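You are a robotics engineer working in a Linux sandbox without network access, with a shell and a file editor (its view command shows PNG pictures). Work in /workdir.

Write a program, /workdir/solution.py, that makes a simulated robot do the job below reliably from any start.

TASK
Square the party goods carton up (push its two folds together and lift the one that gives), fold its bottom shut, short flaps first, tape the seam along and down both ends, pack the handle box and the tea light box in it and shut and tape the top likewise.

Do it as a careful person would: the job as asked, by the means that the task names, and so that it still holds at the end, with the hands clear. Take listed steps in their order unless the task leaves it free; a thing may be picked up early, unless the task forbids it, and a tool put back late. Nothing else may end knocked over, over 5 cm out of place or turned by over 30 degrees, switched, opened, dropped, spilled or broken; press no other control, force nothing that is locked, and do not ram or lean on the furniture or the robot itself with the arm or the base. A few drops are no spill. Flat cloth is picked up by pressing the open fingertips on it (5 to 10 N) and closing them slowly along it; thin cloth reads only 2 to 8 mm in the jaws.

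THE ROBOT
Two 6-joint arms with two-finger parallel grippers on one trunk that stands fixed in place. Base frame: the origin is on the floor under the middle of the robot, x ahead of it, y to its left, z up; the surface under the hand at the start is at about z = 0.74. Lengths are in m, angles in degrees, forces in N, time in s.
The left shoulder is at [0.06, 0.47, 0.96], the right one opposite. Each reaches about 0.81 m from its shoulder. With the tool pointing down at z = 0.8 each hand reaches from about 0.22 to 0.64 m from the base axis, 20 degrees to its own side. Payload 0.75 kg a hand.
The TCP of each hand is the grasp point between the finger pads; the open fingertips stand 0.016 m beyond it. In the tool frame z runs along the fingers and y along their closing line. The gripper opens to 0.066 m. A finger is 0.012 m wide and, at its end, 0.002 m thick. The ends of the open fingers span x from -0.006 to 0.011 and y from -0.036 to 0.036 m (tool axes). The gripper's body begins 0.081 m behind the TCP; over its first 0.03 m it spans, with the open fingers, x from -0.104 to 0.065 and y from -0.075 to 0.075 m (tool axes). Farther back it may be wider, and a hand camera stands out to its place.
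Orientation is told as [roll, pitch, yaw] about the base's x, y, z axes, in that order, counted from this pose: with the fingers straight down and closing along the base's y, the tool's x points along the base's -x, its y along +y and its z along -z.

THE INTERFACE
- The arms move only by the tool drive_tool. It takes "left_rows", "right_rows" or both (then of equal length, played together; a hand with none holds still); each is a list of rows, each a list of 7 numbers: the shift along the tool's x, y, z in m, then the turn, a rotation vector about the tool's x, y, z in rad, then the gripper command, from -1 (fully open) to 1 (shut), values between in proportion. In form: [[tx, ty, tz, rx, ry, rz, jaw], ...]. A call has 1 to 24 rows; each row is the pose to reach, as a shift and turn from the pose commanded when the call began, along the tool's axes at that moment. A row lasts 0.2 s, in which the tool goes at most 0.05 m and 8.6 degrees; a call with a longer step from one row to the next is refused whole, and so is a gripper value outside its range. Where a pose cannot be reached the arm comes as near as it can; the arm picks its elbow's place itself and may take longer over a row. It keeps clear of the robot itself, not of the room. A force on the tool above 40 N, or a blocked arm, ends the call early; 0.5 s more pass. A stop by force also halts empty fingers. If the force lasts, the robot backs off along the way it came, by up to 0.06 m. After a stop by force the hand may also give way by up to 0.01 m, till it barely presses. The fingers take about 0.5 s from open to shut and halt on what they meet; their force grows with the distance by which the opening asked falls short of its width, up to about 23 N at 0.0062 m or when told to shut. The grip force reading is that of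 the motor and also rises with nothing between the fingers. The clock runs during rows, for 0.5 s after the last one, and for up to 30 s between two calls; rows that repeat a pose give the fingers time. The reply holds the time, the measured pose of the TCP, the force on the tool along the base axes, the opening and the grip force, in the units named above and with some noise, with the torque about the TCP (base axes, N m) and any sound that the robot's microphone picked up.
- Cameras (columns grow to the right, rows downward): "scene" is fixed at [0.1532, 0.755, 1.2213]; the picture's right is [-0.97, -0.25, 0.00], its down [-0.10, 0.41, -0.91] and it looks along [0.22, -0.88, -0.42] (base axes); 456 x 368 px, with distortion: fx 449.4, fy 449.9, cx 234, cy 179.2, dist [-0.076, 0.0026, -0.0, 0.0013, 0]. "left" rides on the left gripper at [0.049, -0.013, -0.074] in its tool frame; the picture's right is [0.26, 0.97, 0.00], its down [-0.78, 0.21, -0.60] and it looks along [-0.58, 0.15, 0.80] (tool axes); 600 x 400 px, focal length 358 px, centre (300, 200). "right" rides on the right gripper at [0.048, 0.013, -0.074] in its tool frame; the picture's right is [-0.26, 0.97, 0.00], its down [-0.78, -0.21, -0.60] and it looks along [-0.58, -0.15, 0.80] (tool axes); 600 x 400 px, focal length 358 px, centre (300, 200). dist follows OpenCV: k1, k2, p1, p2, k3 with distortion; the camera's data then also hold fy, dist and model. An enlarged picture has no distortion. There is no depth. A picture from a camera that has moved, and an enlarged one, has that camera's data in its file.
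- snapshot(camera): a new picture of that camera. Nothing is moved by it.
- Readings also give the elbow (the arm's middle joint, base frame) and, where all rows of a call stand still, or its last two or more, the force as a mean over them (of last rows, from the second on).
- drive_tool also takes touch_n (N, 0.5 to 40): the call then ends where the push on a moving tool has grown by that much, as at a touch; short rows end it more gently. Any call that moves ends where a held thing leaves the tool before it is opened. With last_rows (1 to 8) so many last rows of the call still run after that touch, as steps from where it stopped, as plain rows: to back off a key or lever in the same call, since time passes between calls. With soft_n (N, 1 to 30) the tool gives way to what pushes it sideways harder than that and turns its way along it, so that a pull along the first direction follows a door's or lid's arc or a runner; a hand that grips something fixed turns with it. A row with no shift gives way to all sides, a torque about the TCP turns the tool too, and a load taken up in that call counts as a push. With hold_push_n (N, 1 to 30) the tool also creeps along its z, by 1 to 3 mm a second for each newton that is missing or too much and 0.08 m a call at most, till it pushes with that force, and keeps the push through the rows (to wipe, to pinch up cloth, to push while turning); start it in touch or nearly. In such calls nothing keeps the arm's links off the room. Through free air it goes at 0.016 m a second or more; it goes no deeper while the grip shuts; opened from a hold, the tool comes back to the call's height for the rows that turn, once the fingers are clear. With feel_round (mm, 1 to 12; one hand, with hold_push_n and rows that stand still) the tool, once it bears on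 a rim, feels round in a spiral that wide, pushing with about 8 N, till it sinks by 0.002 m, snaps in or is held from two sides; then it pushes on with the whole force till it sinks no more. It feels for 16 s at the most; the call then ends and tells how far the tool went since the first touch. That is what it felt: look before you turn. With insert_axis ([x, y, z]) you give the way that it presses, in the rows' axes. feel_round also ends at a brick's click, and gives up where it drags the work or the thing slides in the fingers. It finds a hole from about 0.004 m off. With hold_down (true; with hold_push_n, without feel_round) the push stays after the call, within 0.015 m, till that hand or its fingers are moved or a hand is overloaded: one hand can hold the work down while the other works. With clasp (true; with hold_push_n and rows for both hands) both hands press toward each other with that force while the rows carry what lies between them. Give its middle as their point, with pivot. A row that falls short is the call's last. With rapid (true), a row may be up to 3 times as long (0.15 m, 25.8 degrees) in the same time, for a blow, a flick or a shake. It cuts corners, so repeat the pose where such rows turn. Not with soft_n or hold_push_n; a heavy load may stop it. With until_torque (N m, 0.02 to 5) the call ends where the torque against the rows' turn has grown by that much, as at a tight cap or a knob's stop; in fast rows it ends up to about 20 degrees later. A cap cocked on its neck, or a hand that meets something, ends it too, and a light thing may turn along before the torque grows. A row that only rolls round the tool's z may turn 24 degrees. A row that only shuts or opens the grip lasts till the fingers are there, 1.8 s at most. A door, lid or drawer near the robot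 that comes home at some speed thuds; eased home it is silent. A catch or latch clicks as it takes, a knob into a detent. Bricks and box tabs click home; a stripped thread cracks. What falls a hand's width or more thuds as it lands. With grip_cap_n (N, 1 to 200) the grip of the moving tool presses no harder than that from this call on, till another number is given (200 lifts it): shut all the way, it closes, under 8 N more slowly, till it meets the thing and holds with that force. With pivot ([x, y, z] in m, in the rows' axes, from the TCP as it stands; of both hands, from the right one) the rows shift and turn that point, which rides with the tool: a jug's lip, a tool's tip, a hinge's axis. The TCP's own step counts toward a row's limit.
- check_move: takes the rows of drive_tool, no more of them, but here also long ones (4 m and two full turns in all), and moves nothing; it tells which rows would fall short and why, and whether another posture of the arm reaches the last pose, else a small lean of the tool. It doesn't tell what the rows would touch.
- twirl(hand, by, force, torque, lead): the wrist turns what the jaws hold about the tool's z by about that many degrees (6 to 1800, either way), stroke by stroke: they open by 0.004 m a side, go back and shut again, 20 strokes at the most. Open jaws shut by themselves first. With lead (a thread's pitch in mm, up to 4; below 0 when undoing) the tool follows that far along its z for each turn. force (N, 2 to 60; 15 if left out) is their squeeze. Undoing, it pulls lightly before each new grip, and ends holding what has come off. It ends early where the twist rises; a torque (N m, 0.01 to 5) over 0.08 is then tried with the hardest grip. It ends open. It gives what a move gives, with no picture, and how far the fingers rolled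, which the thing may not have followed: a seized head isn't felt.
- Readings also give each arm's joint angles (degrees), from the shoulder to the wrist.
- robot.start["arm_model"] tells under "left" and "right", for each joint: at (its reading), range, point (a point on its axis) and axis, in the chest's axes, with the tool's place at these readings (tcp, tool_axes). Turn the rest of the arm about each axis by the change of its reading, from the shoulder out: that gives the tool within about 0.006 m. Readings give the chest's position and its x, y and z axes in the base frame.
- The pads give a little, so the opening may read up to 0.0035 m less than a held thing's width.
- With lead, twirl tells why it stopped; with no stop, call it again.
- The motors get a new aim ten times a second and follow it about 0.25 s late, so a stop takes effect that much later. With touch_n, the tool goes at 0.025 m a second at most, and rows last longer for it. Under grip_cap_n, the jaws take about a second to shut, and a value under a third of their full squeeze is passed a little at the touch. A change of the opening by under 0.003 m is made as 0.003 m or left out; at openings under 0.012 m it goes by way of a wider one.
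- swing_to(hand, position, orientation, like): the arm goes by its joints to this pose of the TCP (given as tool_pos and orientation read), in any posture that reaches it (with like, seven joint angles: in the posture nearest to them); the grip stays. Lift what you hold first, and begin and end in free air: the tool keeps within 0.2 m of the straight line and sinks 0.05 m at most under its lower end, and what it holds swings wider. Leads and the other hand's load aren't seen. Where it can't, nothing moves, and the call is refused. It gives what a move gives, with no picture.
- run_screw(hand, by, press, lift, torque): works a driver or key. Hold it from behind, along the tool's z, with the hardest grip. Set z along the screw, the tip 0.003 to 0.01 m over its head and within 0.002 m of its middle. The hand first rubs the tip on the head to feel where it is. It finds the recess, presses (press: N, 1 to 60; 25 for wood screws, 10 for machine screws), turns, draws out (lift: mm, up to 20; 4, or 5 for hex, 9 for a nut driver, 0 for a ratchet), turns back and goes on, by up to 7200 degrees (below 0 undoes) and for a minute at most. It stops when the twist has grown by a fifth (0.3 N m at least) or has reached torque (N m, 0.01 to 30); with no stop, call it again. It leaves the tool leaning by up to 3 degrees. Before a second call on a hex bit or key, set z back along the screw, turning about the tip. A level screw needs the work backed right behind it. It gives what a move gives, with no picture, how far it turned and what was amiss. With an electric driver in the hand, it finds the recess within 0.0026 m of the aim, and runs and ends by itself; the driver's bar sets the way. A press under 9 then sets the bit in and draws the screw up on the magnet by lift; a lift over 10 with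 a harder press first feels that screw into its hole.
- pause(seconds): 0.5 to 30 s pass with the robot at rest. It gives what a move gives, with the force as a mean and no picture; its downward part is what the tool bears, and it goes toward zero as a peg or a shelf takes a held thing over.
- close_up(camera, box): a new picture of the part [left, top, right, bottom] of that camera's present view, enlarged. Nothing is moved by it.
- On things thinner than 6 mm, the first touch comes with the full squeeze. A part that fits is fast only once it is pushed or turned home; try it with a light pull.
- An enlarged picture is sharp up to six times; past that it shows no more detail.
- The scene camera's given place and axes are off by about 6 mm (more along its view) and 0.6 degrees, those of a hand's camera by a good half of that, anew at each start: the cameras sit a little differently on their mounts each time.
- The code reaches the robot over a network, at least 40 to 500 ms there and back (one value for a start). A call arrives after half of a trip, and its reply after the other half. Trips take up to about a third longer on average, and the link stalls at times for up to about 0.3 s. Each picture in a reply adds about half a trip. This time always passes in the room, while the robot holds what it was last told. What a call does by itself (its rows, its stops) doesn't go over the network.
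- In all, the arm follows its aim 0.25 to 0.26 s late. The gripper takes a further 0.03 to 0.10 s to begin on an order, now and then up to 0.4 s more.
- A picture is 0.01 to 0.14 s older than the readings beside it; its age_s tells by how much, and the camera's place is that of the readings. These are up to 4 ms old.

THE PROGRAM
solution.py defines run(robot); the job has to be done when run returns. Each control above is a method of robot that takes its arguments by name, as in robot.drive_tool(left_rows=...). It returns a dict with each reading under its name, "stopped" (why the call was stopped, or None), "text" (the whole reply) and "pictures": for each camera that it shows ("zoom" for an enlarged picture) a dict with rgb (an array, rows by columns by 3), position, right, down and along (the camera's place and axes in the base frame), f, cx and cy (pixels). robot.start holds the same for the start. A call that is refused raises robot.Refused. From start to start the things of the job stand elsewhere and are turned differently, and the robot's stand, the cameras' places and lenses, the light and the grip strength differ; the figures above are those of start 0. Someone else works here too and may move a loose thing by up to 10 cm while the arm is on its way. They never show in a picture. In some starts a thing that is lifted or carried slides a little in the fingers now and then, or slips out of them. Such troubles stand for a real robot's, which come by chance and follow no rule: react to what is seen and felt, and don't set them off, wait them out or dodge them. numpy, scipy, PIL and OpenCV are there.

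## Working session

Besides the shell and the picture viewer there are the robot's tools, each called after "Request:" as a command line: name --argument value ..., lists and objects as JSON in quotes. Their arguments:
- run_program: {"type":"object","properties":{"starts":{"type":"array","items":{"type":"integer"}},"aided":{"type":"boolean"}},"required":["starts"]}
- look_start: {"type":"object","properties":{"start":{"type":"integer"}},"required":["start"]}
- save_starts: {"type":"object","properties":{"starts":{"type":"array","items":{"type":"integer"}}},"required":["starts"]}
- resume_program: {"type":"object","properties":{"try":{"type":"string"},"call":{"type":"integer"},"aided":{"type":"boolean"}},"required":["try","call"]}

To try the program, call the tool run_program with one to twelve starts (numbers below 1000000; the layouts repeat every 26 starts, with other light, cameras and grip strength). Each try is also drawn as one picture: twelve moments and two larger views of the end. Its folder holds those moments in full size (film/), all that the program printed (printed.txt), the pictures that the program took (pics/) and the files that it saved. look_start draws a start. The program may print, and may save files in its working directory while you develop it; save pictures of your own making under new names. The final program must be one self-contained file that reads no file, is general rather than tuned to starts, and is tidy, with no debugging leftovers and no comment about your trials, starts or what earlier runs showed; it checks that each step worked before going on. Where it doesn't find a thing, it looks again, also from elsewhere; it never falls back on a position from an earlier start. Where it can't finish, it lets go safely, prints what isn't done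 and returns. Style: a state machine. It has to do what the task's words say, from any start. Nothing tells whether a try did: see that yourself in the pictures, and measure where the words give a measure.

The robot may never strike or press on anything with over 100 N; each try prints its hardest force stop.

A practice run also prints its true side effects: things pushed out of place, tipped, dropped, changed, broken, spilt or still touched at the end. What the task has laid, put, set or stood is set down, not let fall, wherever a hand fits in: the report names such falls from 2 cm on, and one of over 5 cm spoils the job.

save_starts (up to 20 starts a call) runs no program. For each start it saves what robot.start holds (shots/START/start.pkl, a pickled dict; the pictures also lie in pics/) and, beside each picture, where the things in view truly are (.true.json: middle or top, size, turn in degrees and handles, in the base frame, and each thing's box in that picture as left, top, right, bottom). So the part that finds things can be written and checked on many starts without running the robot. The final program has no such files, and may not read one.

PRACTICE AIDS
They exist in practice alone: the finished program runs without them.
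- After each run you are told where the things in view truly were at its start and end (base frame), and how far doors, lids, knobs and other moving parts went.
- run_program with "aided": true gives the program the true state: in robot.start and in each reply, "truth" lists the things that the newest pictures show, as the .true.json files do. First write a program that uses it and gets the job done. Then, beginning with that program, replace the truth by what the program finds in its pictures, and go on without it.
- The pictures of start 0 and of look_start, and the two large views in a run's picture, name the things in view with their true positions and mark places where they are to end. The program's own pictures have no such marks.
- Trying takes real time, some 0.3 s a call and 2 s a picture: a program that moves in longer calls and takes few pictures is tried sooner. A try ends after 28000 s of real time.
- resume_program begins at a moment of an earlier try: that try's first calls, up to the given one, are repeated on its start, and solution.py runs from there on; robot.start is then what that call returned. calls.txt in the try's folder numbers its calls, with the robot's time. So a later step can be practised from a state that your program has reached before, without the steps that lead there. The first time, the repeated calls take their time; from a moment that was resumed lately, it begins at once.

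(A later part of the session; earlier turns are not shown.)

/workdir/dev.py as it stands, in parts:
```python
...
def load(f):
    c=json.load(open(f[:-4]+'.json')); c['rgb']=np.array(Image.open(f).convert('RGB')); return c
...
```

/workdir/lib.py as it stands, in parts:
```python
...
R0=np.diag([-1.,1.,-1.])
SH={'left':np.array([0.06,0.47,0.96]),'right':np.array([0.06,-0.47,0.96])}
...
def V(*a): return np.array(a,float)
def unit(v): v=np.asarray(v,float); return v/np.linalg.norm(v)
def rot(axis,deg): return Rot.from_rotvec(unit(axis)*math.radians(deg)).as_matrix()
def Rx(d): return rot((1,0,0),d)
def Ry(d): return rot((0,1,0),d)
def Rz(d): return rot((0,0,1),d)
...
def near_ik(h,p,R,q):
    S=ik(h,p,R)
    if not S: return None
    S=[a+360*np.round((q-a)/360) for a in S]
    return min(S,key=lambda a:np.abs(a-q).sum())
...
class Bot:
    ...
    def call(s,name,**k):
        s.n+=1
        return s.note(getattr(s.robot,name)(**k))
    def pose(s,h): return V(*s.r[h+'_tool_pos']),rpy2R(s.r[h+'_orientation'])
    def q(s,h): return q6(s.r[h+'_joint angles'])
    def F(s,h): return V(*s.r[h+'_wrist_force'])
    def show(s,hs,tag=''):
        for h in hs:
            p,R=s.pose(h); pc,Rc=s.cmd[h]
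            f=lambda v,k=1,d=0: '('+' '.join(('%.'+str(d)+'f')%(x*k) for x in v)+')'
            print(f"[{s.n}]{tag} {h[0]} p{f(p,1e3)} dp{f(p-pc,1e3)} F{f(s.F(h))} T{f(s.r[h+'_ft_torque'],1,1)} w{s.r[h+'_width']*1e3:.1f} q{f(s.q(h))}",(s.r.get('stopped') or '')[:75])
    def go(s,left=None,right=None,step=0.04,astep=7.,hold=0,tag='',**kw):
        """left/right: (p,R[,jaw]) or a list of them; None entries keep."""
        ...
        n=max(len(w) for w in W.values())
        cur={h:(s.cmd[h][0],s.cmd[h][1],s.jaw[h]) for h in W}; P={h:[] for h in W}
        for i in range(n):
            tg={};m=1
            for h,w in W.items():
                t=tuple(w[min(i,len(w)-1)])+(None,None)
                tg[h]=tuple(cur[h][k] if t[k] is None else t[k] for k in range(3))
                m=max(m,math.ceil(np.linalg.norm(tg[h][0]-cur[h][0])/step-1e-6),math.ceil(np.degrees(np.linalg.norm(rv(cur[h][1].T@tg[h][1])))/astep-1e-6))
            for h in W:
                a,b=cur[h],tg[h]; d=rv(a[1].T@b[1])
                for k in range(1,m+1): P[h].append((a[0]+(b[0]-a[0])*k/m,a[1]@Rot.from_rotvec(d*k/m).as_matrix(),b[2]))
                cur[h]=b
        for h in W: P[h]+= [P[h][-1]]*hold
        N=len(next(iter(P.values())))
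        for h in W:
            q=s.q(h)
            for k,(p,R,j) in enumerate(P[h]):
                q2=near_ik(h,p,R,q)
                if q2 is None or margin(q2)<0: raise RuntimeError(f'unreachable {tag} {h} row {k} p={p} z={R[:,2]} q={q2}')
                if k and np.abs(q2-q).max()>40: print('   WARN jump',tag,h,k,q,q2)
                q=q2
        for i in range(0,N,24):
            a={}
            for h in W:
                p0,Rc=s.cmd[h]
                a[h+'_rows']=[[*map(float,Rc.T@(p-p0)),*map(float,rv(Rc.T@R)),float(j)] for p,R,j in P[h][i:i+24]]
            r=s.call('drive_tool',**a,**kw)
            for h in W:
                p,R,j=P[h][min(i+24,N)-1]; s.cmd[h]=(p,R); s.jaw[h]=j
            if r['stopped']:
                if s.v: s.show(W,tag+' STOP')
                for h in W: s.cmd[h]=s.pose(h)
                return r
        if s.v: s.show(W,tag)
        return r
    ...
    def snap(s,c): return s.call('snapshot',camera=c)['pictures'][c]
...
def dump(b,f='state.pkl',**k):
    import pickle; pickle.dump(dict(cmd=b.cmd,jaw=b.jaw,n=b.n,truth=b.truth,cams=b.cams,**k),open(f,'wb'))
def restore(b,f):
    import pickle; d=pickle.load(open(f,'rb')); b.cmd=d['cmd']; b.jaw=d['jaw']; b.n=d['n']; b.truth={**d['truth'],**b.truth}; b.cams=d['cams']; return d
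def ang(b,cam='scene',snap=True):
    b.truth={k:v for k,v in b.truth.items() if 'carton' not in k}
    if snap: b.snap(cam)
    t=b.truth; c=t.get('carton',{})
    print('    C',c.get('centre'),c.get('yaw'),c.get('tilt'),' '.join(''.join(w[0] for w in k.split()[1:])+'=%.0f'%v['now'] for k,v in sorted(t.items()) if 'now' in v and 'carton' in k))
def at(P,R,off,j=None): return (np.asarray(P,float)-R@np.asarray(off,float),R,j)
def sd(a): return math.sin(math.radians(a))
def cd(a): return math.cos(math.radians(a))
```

Request:
run_program --starts '[14]' --aided true

```text
start 14: the program ran to its end; ended at 21 s after 13 calls; force stops 0; side effects: parcel is still touched; parcel right is still touched; parcel left is still touched; picture: runs/017_start14/film.png
truly, at the start (base frame, m): party goods carton middle [0.442, -0.072, 0.742], turned -72.0 degrees; handle box middle [0.407, 0.299, 0.759], turned 96.0 degrees; party goods carton inside top [0.39, -0.089, 0.828], turned -72.0 degrees; tea light box middle [0.561, 0.269, 0.758], turned 33.0 degrees; party goods carton left bottom flap middle [0.336, -0.07, 0.749], turned to 0.0 degrees (shut 90.0, open 0.0); party goods carton front bottom flap middle [0.343, -0.104, 0.742], turned to 0.0 degrees (shut 90.0, open 0.0); party goods carton left wall middle [0.431, -0.039, 0.749], turned to 2.0 degrees (shut 90.0, open 0.0); party goods carton back bottom flap middle [0.396, -0.266, 0.752], turned to 0.0 degrees (shut 90.0, open 0.0); party goods carton back wall middle [0.495, -0.234, 0.752], turned to 178.0 degrees (shut 90.0, open 0.0); party goods carton left top flap middle [0.526, -0.008, 0.749], turned to 0.0 degrees (shut 90.0, open 0.0); party goods carton front top flap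 middle [0.541, -0.04, 0.742], turned to 0.0 degrees (shut 90.0, open 0.0); party goods carton back top flap middle [0.594, -0.201, 0.752], turned to -0.0 degrees (shut 90.0, open 0.0)
truly, at the end (base frame, m): party goods carton middle [0.448, -0.081, 0.762], turned -72.0 degrees; handle box middle [0.407, 0.299, 0.759], turned 96.0 degrees; party goods carton inside top [0.391, -0.083, 0.848], turned -72.0 degrees; tea light box middle [0.561, 0.269, 0.758], turned 33.0 degrees; party goods carton left wall middle [0.437, -0.047, 0.763], turned to 2.0 degrees (shut 90.0, open 0.0); party goods carton right wall middle [0.509, -0.273, 0.801], turned to 2.0 degrees (shut 90.0, open 0.0); party goods carton left top flap middle [0.532, -0.016, 0.763], turned to 0.0 degrees (shut 90.0, open 0.0); party goods carton back wall middle [0.498, -0.239, 0.802], turned to 178.0 degrees (shut 90.0, open 0.0); party goods carton left bottom flap middle [0.342, -0.077, 0.763], turned to 0.0 degrees (shut 90.0, open 0.0); party goods carton front top flap middle [0.547, -0.049, 0.762], turned to 0.0 degrees (shut 90.0, open 0.0); party goods carton back bottom flap middle [0.399, -0.27, 0.802], turned to 0.0 degrees (shut 90.0, open 0.0); party goods carton back top flap middle [0.597, -0.207, 0.802], turned to -0.0 degrees (shut 90.0, open 0.0); party goods carton front bottom flap middle [0.349, -0.112, 0.762], turned to 0.0 degrees (shut 90.0, open 0.0); blue tape gun middle [0.585, -0.532, 0.769], turned 23.0 degrees; carton leaflet middle [0.752, -0.024, 0.873], turned -93.0 degrees
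truly, parts that move: party goods carton left bottom flap turns from 90 (shut) to 0 (open) degrees: 0 at the start, 0 to 0 on the way, 0 at the end; party goods carton front bottom flap turns from 90 (shut) to 0 (open) degrees: 0 at the start, 0 to 0 on the way, 0 at the end; party goods carton left wall turns from 90 (shut) to 0 (open) degrees: 2 at the start, 2 to 2 on the way, 2 at the end; party goods carton back bottom flap turns from 90 (shut) to 0 (open) degrees: 0 at the start, 0 to 0 on the way, 0 at the end; party goods carton back wall turns from 90 (shut) to 0 (open) degrees: 178 at the start, 178 to 178 on the way, 178 at the end; party goods carton left top flap turns from 90 (shut) to 0 (open) degrees: 0 at the start, 0 to 0 on the way, 0 at the end; party goods carton front top flap turns from 90 (shut) to 0 (open) degrees: 0 at the start, 0 to 0 on the way, 0 at the end; party goods carton back top flap turns from 90 (shut) to 0 (open) degrees: -0 at the start, -0 to -0 on the way, -0 at the end
3 down  l [  0 140 740] F[-5  9  9] r [   0 -306  745] F[-14   4  13] 2.0 [0.442, -0.072, 0.742] 0 
5 sq  l [  3 106 741] F[-4  9  4] r [   0 -306  745] F[  4 -10   6] 2.0 [0.446, -0.084, 0.742] 0 
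7 lift  l [  5 106 741] F[-5 16  8] r [  -2 -305  754] F[  7 -12  -5] 2.0 [0.447, -0.083, 0.744] 1 
9 lift  l [  5 106 741] F[-5 16  8] r [  -2 -304  774] F[  6 -13  -4] 2.0 [0.447, -0.083, 0.75] 4 
11 lift  l [  5 106 741] F[-5 15  9] r [  -1 -302  795] F[  5 -16  -4] 2.0 [0.447, -0.082, 0.756] 7 
13 lift  l [  6 106 741] F[-4 16  9] r [   1 -298  816] F[  7 -18  -2] 2.0 [0.448, -0.081, 0.762] 10
```

```bash
cd /workdir; cat > solution.py <<'EOF'
import sys; sys.path.insert(0,'/workdir')
from lib import *
def run(robot):
    b=Bot(robot,False)
    c=V(*b.truth['carton']['centre']); c[2]=0; Rc=Rz(b.truth['carton']['yaw']+90)
    yl=0.12; yr=-0.29
    RT={'left':Rc@Rx(-35)@R0,'right':Rc@Rx(30)@R0}; o=V(0.003,0,0.016)
    def tip(h): p,R=b.pose(h); return Rc.T@(p+R@o-c)
    C={}
    def mv(l=None,r=None,**k):
        a={}
        for h,t in (('left',l),('right',r)):
            if t is not None: C[h]=V(*t); a[h]=at(c+Rc@C[h],RT[h],o,1)
        return b.go(**a,**k)
    def st(tag,snap=True):
        s=''
        for h in RT: s+=' %s %s F%s'%(h[0],np.round(tip(h)*1e3,1),np.round(Rc.T@b.F(h)).astype(int))
        s+=(b.r['stopped'] or '')[:30]
        if snap: b.snap('scene')
        t=b.truth
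        print(b.n,tag,s,t['carton left wall']['now'],t['carton']['tilt'])
        return t['carton left wall']['now']
    mv((0,yl+.02,.85),(0,yr-.02,.85))
    mv((0,yl+.02,.755),(0,yr-.02,.755),step=0.02)
    mv((0,yl+.02,.734),(0,yr-.02,.736),step=0.005,hold=2); st('down',False)
    z0={h:tip(h)[2] for h in RT}
    for dl,dr in ((0.001,0.0075),(0.001,0.0055),(0.001,0.0095)):
        c=V(*b.truth['carton']['centre']); c[2]=0
        T={'left':V(0,yl+.008,z0['left']+dl),'right':V(0,yr-.008,z0['right']+dr)}
        mv(T['left']+V(0,0.01,0),T['right']-V(0,0.01,0),step=0.005,hold=1)
        mv(T['left'],T['right'],step=0.005,hold=1)
        for i in range(4):
            e={h:T[h]-tip(h) for h in RT}
            if max(abs(e[h][2]) for h in RT)<0.0005: break
            mv(C['left']+e['left']*V(1,0,1),C['right']+e['right']*V(1,0,1),hold=1)
        st('set',False)
        mv(C['left']-V(0,.018,0),C['right']+V(0,.018,0),step=0.005,hold=1); st('touch',False)
        mv(C['left']-V(0.006,.02,0),C['right']+V(-0.006,.02,0),step=0.005,hold=1); a=st('sq')
        mv(None,C['right']+V(0,0,.025),step=0.005,hold=2); a=st('lift')
        if a>5: break
        mv(None,C['right']+V(0,0,-.022),step=0.005)
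        mv(C['left']+V(0,.04,0),C['right']-V(0,.04,0),step=0.01,hold=1); st('off')
    dump(b)
EOF
```

```text
(no output)
```

Request:
run_program --starts '[14]' --aided true

```text
start 14: the program ran to its end; ended at 21 s after 13 calls; force stops 0; side effects: parcel is still touched; parcel back is still touched; picture: runs/018_start14/film.png
truly, at the start (base frame, m): party goods carton middle [0.442, -0.072, 0.742], turned -72.0 degrees; handle box middle [0.407, 0.299, 0.759], turned 96.0 degrees; party goods carton inside top [0.39, -0.089, 0.828], turned -72.0 degrees; tea light box middle [0.561, 0.269, 0.758], turned 33.0 degrees; party goods carton left bottom flap middle [0.336, -0.07, 0.749], turned to 0.0 degrees (shut 90.0, open 0.0); party goods carton front bottom flap middle [0.343, -0.104, 0.742], turned to 0.0 degrees (shut 90.0, open 0.0); party goods carton left wall middle [0.431, -0.039, 0.749], turned to 2.0 degrees (shut 90.0, open 0.0); party goods carton back bottom flap middle [0.396, -0.266, 0.752], turned to 0.0 degrees (shut 90.0, open 0.0); party goods carton back wall middle [0.495, -0.234, 0.752], turned to 178.0 degrees (shut 90.0, open 0.0); party goods carton left top flap middle [0.526, -0.008, 0.749], turned to 0.0 degrees (shut 90.0, open 0.0); party goods carton front top flap middle [0.541, -0.04, 0.742], turned to 0.0 degrees (shut 90.0, open 0.0); party goods carton back top flap middle [0.594, -0.201, 0.752], turned to -0.0 degrees (shut 90.0, open 0.0)
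truly, at the end (base frame, m): party goods carton middle [0.456, -0.087, 0.742], turned -75.0 degrees; handle box middle [0.407, 0.299, 0.759], turned 96.0 degrees; party goods carton inside top [0.403, -0.101, 0.828], turned -75.0 degrees; tea light box middle [0.561, 0.269, 0.758], turned 33.0 degrees; party goods carton left wall middle [0.446, -0.051, 0.762], turned to 11.2 degrees (shut 90.0, open 0.0); party goods carton right wall middle [0.51, -0.283, 0.758], turned to 11.2 degrees (shut 90.0, open 0.0); party goods carton back wall middle [0.5, -0.247, 0.779], turned to 168.8 degrees (shut 90.0, open 0.0); party goods carton left top flap middle [0.542, -0.024, 0.762], turned to 0.0 degrees (shut 90.0, open 0.0); party goods carton left bottom flap middle [0.35, -0.078, 0.762], turned to 0.0 degrees (shut 90.0, open 0.0); party goods carton front top flap middle [0.556, -0.059, 0.742], turned to 0.0 degrees (shut 90.0, open 0.0); party goods carton back bottom flap middle [0.4, -0.275, 0.779], turned to 0.0 degrees (shut 90.0, open 0.0); party goods carton back top flap middle [0.6, -0.22, 0.779], turned to -0.1 degrees (shut 90.0, open 0.0); blue tape gun middle [0.585, -0.532, 0.769], turned 23.0 degrees; party goods carton front bottom flap middle [0.356, -0.114, 0.742], turned to 0.0 degrees (shut 90.0, open 0.0); carton leaflet middle [0.752, -0.024, 0.873], turned -93.0 degrees
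truly, parts that move: party goods carton left bottom flap turns from 90 (shut) to 0 (open) degrees: 0 at the start, 0 to 0 on the way, 0 at the end; party goods carton front bottom flap turns from 90 (shut) to 0 (open) degrees: 0 at the start, 0 to 0 on the way, 0 at the end; party goods carton left wall turns from 90 (shut) to 0 (open) degrees: 2 at the start, 2 to 11.2 on the way, 11.2 at the end; party goods carton back bottom flap turns from 90 (shut) to 0 (open) degrees: 0 at the start, 0 to 0 on the way, 0 at the end; party goods carton back wall turns from 90 (shut) to 0 (open) degrees: 178 at the start, 168.8 to 178 on the way, 168.8 at the end; party goods carton left top flap turns from 90 (shut) to 0 (open) degrees: 0 at the start, 0 to 0 on the way, 0 at the end; party goods carton front top flap turns from 90 (shut) to 0 (open) degrees: 0 at the start, 0 to 0 on the way, 0 at the end; party goods carton back top flap turns from 90 (shut) to 0 (open) degrees: -0 at the start, -0.1 to -0 on the way, -0.1 at the end
3 down  l [ -0.6 139.5 738.8] F[-5 10 12] r [  -0.2 -304.9  745. ] F[-16   4  17] 2.0 0
8 set  l [  0.2 127.  739.9] F[-3  4  3] r [  -1.2 -294.6  752.8] F[ 0  0 -6] 2.0 0
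9 touch  l [  6.2 114.8 739.7] F[-3 12  7] r [   0.1 -299.   756. ] F[ 11 -10   0] 2.0 0
11 sq  l [ 16.5 102.4 740.2] F[-5 25 15] r [  -5.3 -309.8  757.4] F[  8 -20  -4] 3.2 0
13 lift  l [ 17.  101.1 739.9] F[-3 19 12] r [  -5.5 -307.8  781.2] F[  4 -15  -4] 11.2 0
```

```bash
cd /workdir; cat > solution.py <<'EOF'
import sys; sys.path.insert(0,'/workdir')
from lib import *
def run(robot):
    b=Bot(robot,False); restore(b,'/workdir/runs/018_start14/state.pkl')
    b.r=b.call('pause',seconds=0.5)
    c=V(*b.truth['carton']['centre']); c[2]=0; Rc=Rz(b.truth['carton']['yaw']+90)
    RT={h:b.cmd[h][1] for h in SH}; o=V(0.003,0,0.016)
    def tip(h): p,R=b.pose(h); return Rc.T@(p+R@o-c)
    C={h:Rc.T@(b.cmd[h][0]+RT[h]@o-c) for h in SH}
    def mv(l=None,r=None,**k):
        a={}
        for h,t in (('left',l),('right',r)):
            if t is not None: C[h]=V(*t); a[h]=at(c+Rc@C[h],RT[h],o,1)
        return b.go(**a,**k)
    def st(tag,snap=True):
        s=''
        for h in RT: s+=' %s %s F%s'%(h[0],np.round(tip(h)*1e3,1),np.round(Rc.T@b.F(h)).astype(int))
        s+=(b.r['stopped'] or '')[:30]
        if snap: b.snap('scene')
        t=b.truth
        print(b.n,tag,s,t['carton left wall']['now'],t['carton']['tilt'],t['carton']['centre'],t['carton']['yaw'])
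        return t['carton left wall']['now']
    st('0'); print(C)
    L0=tip('left')
    for th,ov in ((20,0.02),(35,0.015),(50,0.012),(70,0.012),(90,0.012),(105,0.012)):
        P=V(0,-0.12-0.17*cd(th),0.7435+0.17*sd(th)+0.004); d=unit(V(0,0.12,0.7435)-P)
        mv((0,L0[1]-ov,0.738),P+d*ov,step=0.01,hold=1); st(th)
    mv(None,C['right']+V(0,-0.04,0.0),step=0.01,hold=1); st('off')
    mv(None,C['right']+V(0,-0.04,0.0),step=0.01,hold=1); st('off')
    mv(C['left']+V(0,0.04,0.01),C['right']+V(0,-0.1,0.02),step=0.01,hold=1); st('off')
    b.call('pause',seconds=5); st('later')
    dump(b)
EOF
```

```text
(no output)
```

Request:
resume_program --try "018_start14" --call 13 --aided true

```text
start 14: the program ran to its end; ended at 53 s after 22 calls; force stops 0; side effects: none; picture: runs/019_start14/film.png
truly, at the start (base frame, m): party goods carton middle [0.442, -0.072, 0.742], turned -72.0 degrees; handle box middle [0.407, 0.299, 0.759], turned 96.0 degrees; party goods carton inside top [0.39, -0.089, 0.828], turned -72.0 degrees; tea light box middle [0.561, 0.269, 0.758], turned 33.0 degrees; party goods carton left bottom flap middle [0.336, -0.07, 0.749], turned to 0.0 degrees (shut 90.0, open 0.0); party goods carton front bottom flap middle [0.343, -0.104, 0.742], turned to 0.0 degrees (shut 90.0, open 0.0); party goods carton left wall middle [0.431, -0.039, 0.749], turned to 2.0 degrees (shut 90.0, open 0.0); party goods carton back bottom flap middle [0.396, -0.266, 0.752], turned to 0.0 degrees (shut 90.0, open 0.0); party goods carton back wall middle [0.495, -0.234, 0.752], turned to 178.0 degrees (shut 90.0, open 0.0); party goods carton left top flap middle [0.526, -0.008, 0.749], turned to 0.0 degrees (shut 90.0,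 open 0.0); party goods carton front top flap middle [0.541, -0.04, 0.742], turned to 0.0 degrees (shut 90.0, open 0.0); party goods carton back top flap middle [0.594, -0.201, 0.752], turned to -0.0 degrees (shut 90.0, open 0.0)
truly, at the end (base frame, m): party goods carton middle [0.479, -0.163, 0.742], turned -76.0 degrees; handle box middle [0.407, 0.299, 0.759], turned 96.0 degrees; tea light box middle [0.561, 0.269, 0.758], turned 33.0 degrees; party goods carton right wall middle [0.516, -0.307, 0.824], turned to 71.6 degrees (shut 90.0, open 0.0); party goods carton back wall middle [0.493, -0.215, 0.907], turned to 108.4 degrees (shut 90.0, open 0.0); party goods carton left wall middle [0.455, -0.071, 0.825], turned to 71.6 degrees (shut 90.0, open 0.0); party goods carton back bottom flap middle [0.392, -0.241, 0.907], turned to 0.0 degrees (shut 90.0, open 0.0); party goods carton back top flap middle [0.593, -0.189, 0.907], turned to -0.1 degrees (shut 90.0, open 0.0); party goods carton left bottom flap middle [0.359, -0.096, 0.825], turned to 0.0 degrees (shut 90.0, open 0.0); party goods carton left top flap middle [0.552, -0.046, 0.825], turned to 0.0 degrees (shut 90.0, open 0.0); party goods carton front bottom flap middle [0.379, -0.189, 0.742], turned to 0.1 degrees (shut 90.0, open 0.0); party goods carton front top flap middle [0.58, -0.137, 0.742], turned to 0.1 degrees (shut 90.0, open 0.0); blue tape gun middle [0.585, -0.532, 0.769], turned 23.0 degrees; carton leaflet middle [0.754, -0.024, 0.873], turned -92.0 degrees
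truly, parts that move: party goods carton left bottom flap turns from 90 (shut) to 0 (open) degrees: 0 at the start, 0 to 0 on the way, 0 at the end; party goods carton front bottom flap turns from 90 (shut) to 0 (open) degrees: 0 at the start, 0 to 0.1 on the way, 0.1 at the end; party goods carton left wall turns from 90 (shut) to 0 (open) degrees: 2 at the start, 2 to 129.5 on the way, 71.6 at the end; party goods carton back bottom flap turns from 90 (shut) to 0 (open) degrees: 0 at the start, 0 to 0 on the way, 0 at the end; party goods carton back wall turns from 90 (shut) to 0 (open) degrees: 178 at the start, 50.5 to 178 on the way, 108.4 at the end; party goods carton left top flap turns from 90 (shut) to 0 (open) degrees: 0 at the start, 0 to 0 on the way, 0 at the end; party goods carton front top flap turns from 90 (shut) to 0 (open) degrees: 0 at the start, -0.1 to 0.2 on the way, 0.1 at the end; party goods carton back top flap turns from 90 (shut) to 0 (open) degrees: -0 at the start, -0.1 to -0 on the way, -0.1 at the end
15 0  l [  2.2 119.7 740.2] F[-3 19 11] r [   0.9 -289.9  781.6] F[  6 -16  -4] 11.3 0 [0.456, -0.087, 0.742] -75.0
{'left': array([-0.0211,  0.1076,  0.7369]), 'right': array([ 0.0021, -0.2416,  0.792 ])}
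17 20  l [ 20.7 112.2 740.2] F[-4 19 10] r [  -4.3 -293.6  791. ] F[  1 -12  -4] 14.7 0 [0.459, -0.093, 0.742] -76.0
19 35  l [ 20.7 111.7 740.2] F[4 4 7] r [  -2.3 -278.2  830.9] F[  0 -10  -3] 29.2 0 [0.46, -0.094, 0.742] -76.0
21 50  l [ 19.4 112.5 740.2] F[6 0 4] r [   1.6 -252.8  865.1] F[-1 -9  2] 43.8 0 [0.462, -0.093, 0.742] -75.0
23 70  l [ 19.3 112.7 740.2] F[6 0 2] r [   4.2 -194.6  905.9] F[-3 -7  9] 68.3 0 [0.463, -0.094, 0.742] -75.0
25 90  l [ 19.3 112.8 740.2] F[4 4 4] r [   8.9 -144.6  918.6] F[-11 -11   9] 86.6 0 [0.466, -0.096, 0.743] -74.0
27 105  l [ 19.1 113.  740.3] F[3 4 3] r [  10.1 -105.4  902.9] F[ -9 -12   0] 129.5 4 [0.483, -0.167, 0.763] -77.0
29 off  l [ 19.  112.9 740.4] F[5 2 2] r [   2.8 -109.7  898.3] F[9 0 1] 124.7 5 [0.478, -0.156, 0.752] -76.0
31 off  l [  1.  104.6 740.1] F[ 1 -3  1] r [   0.9 -133.8  906. ] F[7 4 5] 113.7 0 [0.479, -0.163, 0.742] -76.0
33 off  l [ -4.6 146.2 739.6] F[ 4 -7 -6] r [  -2.6 -245.   925.5] F[-9  1 -1] 71.7 0 [0.479, -0.163, 0.742] -76.0
35 later  l [ -2.4 147.9 740.3] F[ 4 -5 -5] r [  -2.1 -245.2  925.6] F[-7  1  0] 71.6 0 [0.479, -0.163, 0.742] -76.0
```

View /workdir/runs/019_start14/film.png

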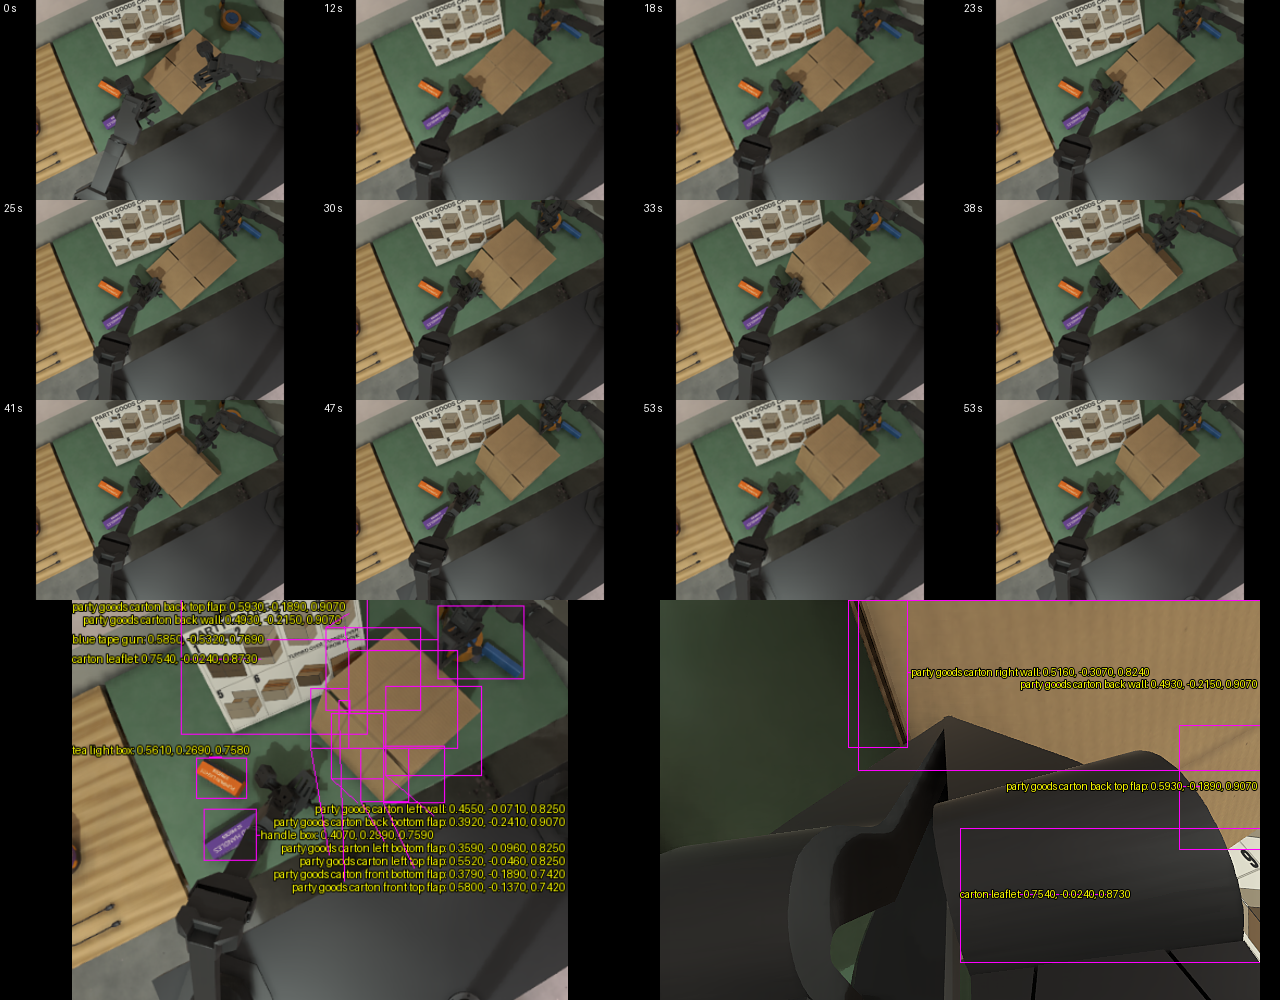

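```bash
cd /workdir; cat >> lib.py <<'EOF'
TIP=V(0.003,0,0.016)
def cframe(b):
    t=b.truth['carton']; c=V(*t['centre']); c[2]=0; return c,Rz(t['yaw']+90)
def rep(b,tag,hs=('left','right'),cam='scene',fr=None):
    c,Rc=fr or (V(0,0,0),np.eye(3)); s=''
    for h in hs:
        p,R=b.pose(h); s+=' %s%s F%s'%(h[0],np.round(Rc.T@(p+R@TIP-c)*1e3).astype(int),np.round(Rc.T@b.F(h)).astype(int))
    s+=' '+(b.r['stopped'] or '')[:40]
    if b.r.get('sound'): s+=' SOUND '+str(b.r['sound'])
    print('[%d]'%b.n,tag,s,end='' if cam else '\n')
    if cam:
        old=dict(b.truth); ang(b,cam); b.truth={**old,**b.truth}
EOF
cat > solution.py <<'EOF'
import sys; sys.path.insert(0,'/workdir')
from lib import *
def run(robot):
    b=Bot(robot,False); restore(b,'/workdir/runs/019_start14/state.pkl')
    b.call('pause',seconds=0.5)
    c,Rc=cframe(b); fr=(c,Rc)
    RR=Rc@Rz(90)@Ry(0)@R0
    RR=rot(Rc[:,0],15)@RR
    b.go(right=(b.cmd['right'][0]+V(0,0,0.06),None),left=(b.cmd['left'][0]+V(-0.05,0.15,0.15),None))
    def P(th,dz=0,x=0): return at(c+Rc@V(x,-0.09-0.17*cd(th),0.747+0.17*sd(th)+dz),RR,TIP,-1)
    b.go(right=P(72,0.04)); b.go(right=P(72,-0.012),step=0.01,hold=1); rep(b,'down',['right'],fr=fr)
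    b.go(right=P(72,-0.012,-0.08),step=0.01,hold=1); rep(b,'drag',['right'],fr=fr)
    c=c+Rc@V(-0.08,0,0)
    for top in (145,155,165):
        b.go(right=[P(t,-0.012) for t in range(80,top+1,5)],step=0.015,hold=1); rep(b,top,['right'],fr=fr)
        b.go(right=[P(t,-0.008) for t in range(top,89,-5)],step=0.015); rep(b,'back',['right'],fr=fr)
        b.go(right=P(90,0.03),step=0.01,hold=2); rep(b,'off',['right'],fr=fr)
        c,_=cframe(b)
        if b.truth['carton back wall']['now']<88: break
        b.go(right=P(180-b.truth['carton back wall']['now'],-0.012),step=0.01)
    dump(b)
EOF
```

```text
(no output)
```

Request:
resume_program --try "019_start14" --call 35 --aided true

```text
start 14: the program crashed; ended at 99 s after 22 calls; force stops 0; side effects: parcel back is still touched; parcel does not stay where it was left; picture: runs/020_start14/film.png
truly, at the start (base frame, m): party goods carton middle [0.442, -0.072, 0.742], turned -72.0 degrees; handle box middle [0.407, 0.299, 0.759], turned 96.0 degrees; party goods carton inside top [0.39, -0.089, 0.828], turned -72.0 degrees; tea light box middle [0.561, 0.269, 0.758], turned 33.0 degrees; party goods carton left bottom flap middle [0.336, -0.07, 0.749], turned to 0.0 degrees (shut 90.0, open 0.0); party goods carton front bottom flap middle [0.343, -0.104, 0.742], turned to 0.0 degrees (shut 90.0, open 0.0); party goods carton left wall middle [0.431, -0.039, 0.749], turned to 2.0 degrees (shut 90.0, open 0.0); party goods carton back bottom flap middle [0.396, -0.266, 0.752], turned to 0.0 degrees (shut 90.0, open 0.0); party goods carton back wall middle [0.495, -0.234, 0.752], turned to 178.0 degrees (shut 90.0, open 0.0); party goods carton left top flap middle [0.526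, -0.008, 0.749], turned to 0.0 degrees (shut 90.0, open 0.0); party goods carton front top flap middle [0.541, -0.04, 0.742], turned to 0.0 degrees (shut 90.0, open 0.0); party goods carton back top flap middle [0.594, -0.201, 0.752], turned to -0.0 degrees (shut 90.0, open 0.0)
truly, at the end (base frame, m): party goods carton middle [0.435, -0.011, 0.747], turned -79.0 degrees; handle box middle [0.407, 0.299, 0.759], turned 96.0 degrees; party goods carton inside top [0.383, -0.025, 0.833], turned -79.0 degrees; tea light box middle [0.561, 0.269, 0.758], turned 33.0 degrees; party goods carton back wall middle [0.465, -0.158, 0.83], turned to 149.8 degrees (shut 90.0, open 0.0); party goods carton back top flap middle [0.567, -0.138, 0.83], turned to -0.0 degrees (shut 90.0, open 0.0); party goods carton back bottom flap middle [0.363, -0.179, 0.83], turned to 0.0 degrees (shut 90.0, open 0.0); party goods carton left wall middle [0.426, 0.034, 0.795], turned to 30.2 degrees (shut 90.0, open 0.0); party goods carton left bottom flap middle [0.328, 0.014, 0.795], turned to 0.0 degrees (shut 90.0, open 0.0); party goods carton left top flap middle [0.524, 0.054, 0.795], turned to 0.0 degrees (shut 90.0, open 0.0); party goods carton front top flap middle [0.537, 0.01, 0.747], turned to 0.6 degrees (shut 90.0, open 0.0); party goods carton front bottom flap middle [0.334, -0.031, 0.747], turned to 0.1 degrees (shut 90.0, open 0.0); blue tape gun middle [0.585, -0.532, 0.769], turned 23.0 degrees; carton leaflet middle [0.754, -0.024, 0.873], turned -92.0 degrees
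truly, parts that move: party goods carton left bottom flap turns from 90 (shut) to 0 (open) degrees: 0 at the start, 0 to 0 on the way, 0 at the end; party goods carton front bottom flap turns from 90 (shut) to 0 (open) degrees: 0 at the start, 0 to 0.1 on the way, 0.1 at the end; party goods carton left wall turns from 90 (shut) to 0 (open) degrees: 2 at the start, 2 to 129.5 on the way, 30.2 at the end; party goods carton back bottom flap turns from 90 (shut) to 0 (open) degrees: 0 at the start, 0 to 0 on the way, 0 at the end; party goods carton back wall turns from 90 (shut) to 0 (open) degrees: 178 at the start, 50.5 to 178 on the way, 149.8 at the end; party goods carton left top flap turns from 90 (shut) to 0 (open) degrees: 0 at the start, 0 to 0 on the way, 0 at the end; party goods carton front top flap turns from 90 (shut) to 0 (open) degrees: 0 at the start, -0.1 to 0.6 on the way, 0.6 at the end; party goods carton back top flap turns from 90 (shut) to 0 (open) degrees: -0 at the start, -0.1 to -0 on the way, -0 at the end
[39] down  r[   3 -147  904] F[ 1 -1  4]     C [0.473, -0.145, 0.742] -75.0 0 bbf=0 btf=-0 bw=117 fbf=0 ftf=1 lbf=0 ltf=0 lw=63 rw=63
[41] drag  r[ -80 -143  892] F[ 9 -1  0]     C [0.457, -0.122, 0.742] -77.0 0 bbf=0 btf=-0 bw=126 fbf=0 ftf=1 lbf=0 ltf=0 lw=54 rw=54
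[43] 145  r[-80  46 836] F[-6 -4  2]     C [0.448, -0.019, 0.742] -85.0 0 bbf=0 btf=-0 bw=150 fbf=0 ftf=1 lbf=0 ltf=0 lw=30 rw=30
[45] back  r[-79 -88 904] F[ 8  1 -2]     C [0.448, -0.019, 0.742] -85.0 0 bbf=0 btf=-0 bw=142 fbf=0 ftf=1 lbf=0 ltf=0 lw=38 rw=38
[47] off  r[-83 -88 939] F[ 3  1 -4]     C [0.448, -0.019, 0.742] -85.0 0 bbf=0 btf=-0 bw=142 fbf=0 ftf=1 lbf=0 ltf=0 lw=38 rw=38
[51] 155  r[  7 213 818] F[-11  -9   4]     C [0.434, -0.01, 0.742] -78.0 0 bbf=0 btf=-0 bw=143 fbf=0 ftf=1 lbf=0 ltf=0 lw=37 rw=37
[53] back  r[  5  57 896] F[13  5 -1]     C [0.434, -0.01, 0.742] -78.0 0 bbf=0 btf=-0 bw=143 fbf=0 ftf=1 lbf=0 ltf=0 lw=37 rw=37
[55] off  r[  4  58 932] F[ 3  2 -4]     C [0.434, -0.01, 0.742] -78.0 0 bbf=0 btf=-0 bw=143 fbf=0 ftf=1 lbf=0 ltf=0 lw=37 rw=37
Traceback (most recent call last):
  File "solution.py", line 15, in run
    b.go(right=[P(t,-0.012) for t in range(80,top+1,5)],step=0.015,hold=1); rep(b,top,['right'],fr=fr)
    ~~~~^^^^^^^^^^^^^^^^^^^^^^^^^^^^^^^^^^^^^^^^^^^^^^^^^^^^^^^^^^^^^^^^^^
  File "/workdir/lib.py", line 99, in go
    if q2 is None or margin(q2)<0: raise RuntimeError(f'unreachable {tag} {h} row {k} p={p} z={R[:,2]} q={q2}')
                                   ^^^^^^^^^^^^^^^^^^^^^^^^^^^^^^^^^^^^^^^^^^^^^^^^^^^^^^^^^^^^^^^^^^^^^^^^^^^^
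RuntimeError: unreachable  right row 24 p=[0.4174 0.0565 0.8094] z=[-0.0626  0.2511 -0.9659] q=[ 52.1654  70.8755  18.9962  11.8923  80.9225 -52.7687]
```

```bash
cd /workdir; cat > lay.py <<'EOF'
import json,glob
from lib import *
def things(s):
    T={}
    for f in glob.glob(f'/workdir/shots/{s}/pics/*.true.json'):
        for t in json.load(open(f))['things']: T[t['name'].replace('party goods ','')]=t
    return T
if __name__=='__main__':
  for s in range(26):
    T=things(s); o=''
    for k in ('carton','handle box','tea light box','blue tape gun','carton leaflet'):
        t=T.get(k); o+=' | %5.2f %5.2f %4d'%(t['centre'][0],t['centre'][1],t['yaw']) if t else ' |'+' '*17
    print('%2d'%s,o)
EOF
python3 lay.py
```

```text
 0  |  0.27 -0.13  -64 |  0.27  0.19  -99 |  0.44  0.11  -46 |                  |                 
 1  |  0.40 -0.17  -83 |  0.39  0.16  -55 |  0.53  0.10   88 |  0.53 -0.63   28 |  0.78 -0.27  -87
 2  |  0.44 -0.22  -75 |  0.36  0.03  -85 |  0.50  0.04  -49 |  0.58 -0.62   28 |                 
 3  |  0.53 -0.24 -103 |  0.36  0.13   51 |  0.53  0.04   -1 |                  |                 
 4  |  0.46 -0.12 -114 |  0.38  0.20  -94 |  0.61  0.12  -65 |                  |                 
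 5  |  0.45 -0.25 -111 |  0.39  0.09 -104 |  0.53  0.06  -24 |  0.40 -0.69    7 |  0.75 -0.27  -92
 6  |  0.39 -0.07 -116 |  0.27  0.34   62 |  0.41  0.28  119 |                  |  0.70 -0.04  -88
 7  |  0.39 -0.03  -90 |  0.36  0.24  -70 |  0.57  0.26  177 |                  |                 
 8  |  0.39 -0.24  -70 |  0.40  0.17  160 |  0.49  0.01  166 |                  |                 
 9  |  0.27 -0.24  -80 |  0.26  0.00  120 |  0.49  0.07 -109 |  0.40 -0.64    3 |  0.69 -0.36  -93
10  |  0.49 -0.23  -90 |  0.34  0.10  109 |  0.47  0.00   88 |  0.45 -0.65   10 |                 
11  |  0.46 -0.13 -103 |  0.40  0.10   93 |  0.52  0.17  -24 |                  |                 
12  |  0.38 -0.13  -90 |  0.26  0.16   89 |  0.45  0.18  -83 |                  |  0.76 -0.23  -90
13  |  0.43 -0.03  -90 |  0.37  0.18  103 |  0.59  0.28   90 |                  |                 
14  |  0.44 -0.07  -72 |  0.41  0.30   96 |  0.56  0.27   33 |                  |                 
15  |  0.29 -0.10  -70 |  0.29  0.18   98 |  0.43  0.16 -115 |  0.35 -0.55    4 |  0.68 -0.22  -87
16  |  0.34 -0.15  -78 |  0.44  0.19  -85 |  0.28  0.08   57 |  0.52 -0.62    1 |  0.76 -0.31  -87
17  |  0.40 -0.05  -80 |  0.32  0.16   39 |  0.52  0.24   -4 |  0.40 -0.50   10 |                 
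18  |                  |  0.29  0.24   10 |  0.47  0.32  103 |                  |                 
19  |  0.34  0.01  -95 |  0.36  0.30   87 |  0.48  0.26  174 |                  |                 
20  |  0.34 -0.14  -79 |  0.32  0.06  166 |  0.45  0.26   94 |  0.36 -0.52    5 |  0.69 -0.10  -92
21  |  0.42 -0.07  -70 |  0.53  0.26  -52 |  0.65  0.10   23 |                  |  0.78 -0.22  -91
22  |  0.39 -0.30  -93 |  0.28  0.02   -6 |  0.40 -0.06   87 |  0.44 -0.68   20 |                 
23  |                  |  0.38 -0.01  140 |  0.56  0.00  -72 |  0.46 -0.72   -1 |  0.74 -0.26  -88
24  |                  |  0.25  0.30  -51 |  0.48  0.22  111 |  0.35 -0.50   10 |                 
25  |  0.40 -0.08  -62 |  0.36  0.21  -54 |  0.57  0.14  141 |                  |  0.77 -0.09  -88
```

```bash
cd /workdir; python3 - <<'EOF'
s=open('lib.py').read()
s=s.replace("            if r['stopped']:\n                if s.v: s.show(W,tag+' STOP')","            for h in W:\n                qc=near_ik(h,*s.cmd[h],s.q(h))\n                if not r['stopped']: open('log.txt','a').write(' '.join(map(str,[s.n,int(h=='right'),*qc,*s.q(h),*s.F(h),*r[h+'_ft_torque'],*s.cmd[h][0],*s.pose(h)[0]]))+'\\n')\n            if r['stopped']:\n                if s.v: s.show(W,tag+' STOP')")
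open('lib.py','w').write(s)
EOF
cat > job.py <<'EOF'
from lib import *
class Tips:
    """two shut hands in a frame"""
    def __init__(s,b,fr,RT,j=1):
        s.b=b; s.c,s.Rc=fr; s.RT=RT; s.C={}; s.j=j
        for h in RT: s.C[h]=s.Rc.T@(b.cmd[h][0]+b.cmd[h][1]@TIP-s.c)
    def tip(s,h): p,R=s.b.pose(h); return s.Rc.T@(p+R@TIP-s.c)
    def mv(s,l=None,r=None,**k):
        a={}
        for h,t in (('left',l),('right',r)):
            if t is None: continue
            L=t if isinstance(t,list) else [t]
            s.C[h]=V(*L[-1]); a[h]=[at(s.c+s.Rc@V(*x),s.Rc@s.RT[h],TIP,s.j) for x in L]
        return s.b.go(**a,**k)
    def rep(s,tag,cam='scene'): rep(s.b,tag,list(s.RT),cam,(s.c,s.Rc))
def wall(b): return b.truth['carton left wall']['now']
def crack(b):
    yl=0.12; yr=-0.29
    T=Tips(b,cframe(b),{'left':Rx(-30)@R0,'right':Rx(28)@R0})
    T.mv((0,yl+.02,.85),(0,yr-.02,.85))
    T.mv((0,yl+.02,.755),(0,yr-.02,.755),step=0.02)
    T.mv((0,yl+.02,.734),(0,yr-.02,.736),step=0.005,hold=2); T.rep('down',None)
    z0={h:T.tip(h)[2] for h in SH}; C=T.C
    for dl,dr in ((0.001,0.0075),(0.001,0.0055),(0.001,0.0095),(0.001,0.0075)):
        T.c,T.Rc=cframe(b)
        G={'left':V(0,yl+.008,z0['left']+dl),'right':V(0,yr-.008,z0['right']+dr)}
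        T.mv(G['left']+V(0,0.01,0),G['right']-V(0,0.01,0),step=0.005,hold=1)
        T.mv(G['left'],G['right'],step=0.005,hold=1)
        for i in range(4):
            e={h:G[h]-T.tip(h) for h in SH}
            if max(abs(e[h][2]) for h in SH)<0.0005: break
            T.mv(C['left']+e['left']*V(1,0,1),C['right']+e['right']*V(1,0,1),hold=1)
        T.rep('set',None)
        T.mv(C['left']-V(0.003,.018,0),C['right']+V(-0.003,.018,0),step=0.005,hold=1); T.rep('touch',None)
        T.mv(C['left']-V(0.008,.02,0),C['right']+V(-0.008,.02,0),step=0.005,hold=1); T.rep('sq',None)
        T.mv(None,C['right']+V(0,0,.025),step=0.005,hold=2); T.rep('lift')
        if wall(b)>5: return T
        T.mv(None,C['right']+V(0,0,-.022),step=0.005)
        T.mv(C['left']+V(0.01,.04,0),C['right']-V(-0.01,.04,0),step=0.01,hold=1); T.rep('off')
    raise RuntimeError('no crack')
EOF
cat > solution.py <<'EOF'
import sys; sys.path.insert(0,'/workdir')
from job import *
def run(robot):
    b=Bot(robot,False)
    T=crack(b)
    L0=T.tip('left'); x=T.tip('right')[0]
    def P(th,ov):
        p=V(x,L0[1]-0.24-0.17*cd(th),0.7435+0.17*sd(th)+0.002); return p+unit(V(x,L0[1],0.7435)-p)*ov
    T.mv((L0[0]-0.004,L0[1]-0.012,0.738),[P(20,0.025),P(30,0.018),P(40,0.012),P(50,0.008)],step=0.01,hold=1); T.rep(50)
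    T.RT['left']=Rx(-45)@R0
    T.mv((L0[0],L0[1]-0.005,0.739),step=0.01,hold=1); T.rep('tilt')
    cur=50
    for top in (90,115):
        T.mv(None,[P(t,0.006) for t in range(cur,top+1,5)],step=0.015,hold=1); T.rep(top)
        for t in range(top-10,45,-10):
            T.mv(None,[P(t+5,0.0),P(t,0.0)],step=0.015,hold=1); T.rep('back %d'%t)
        cur=50
    dump(b)
EOF
```

```text
(no output)
```

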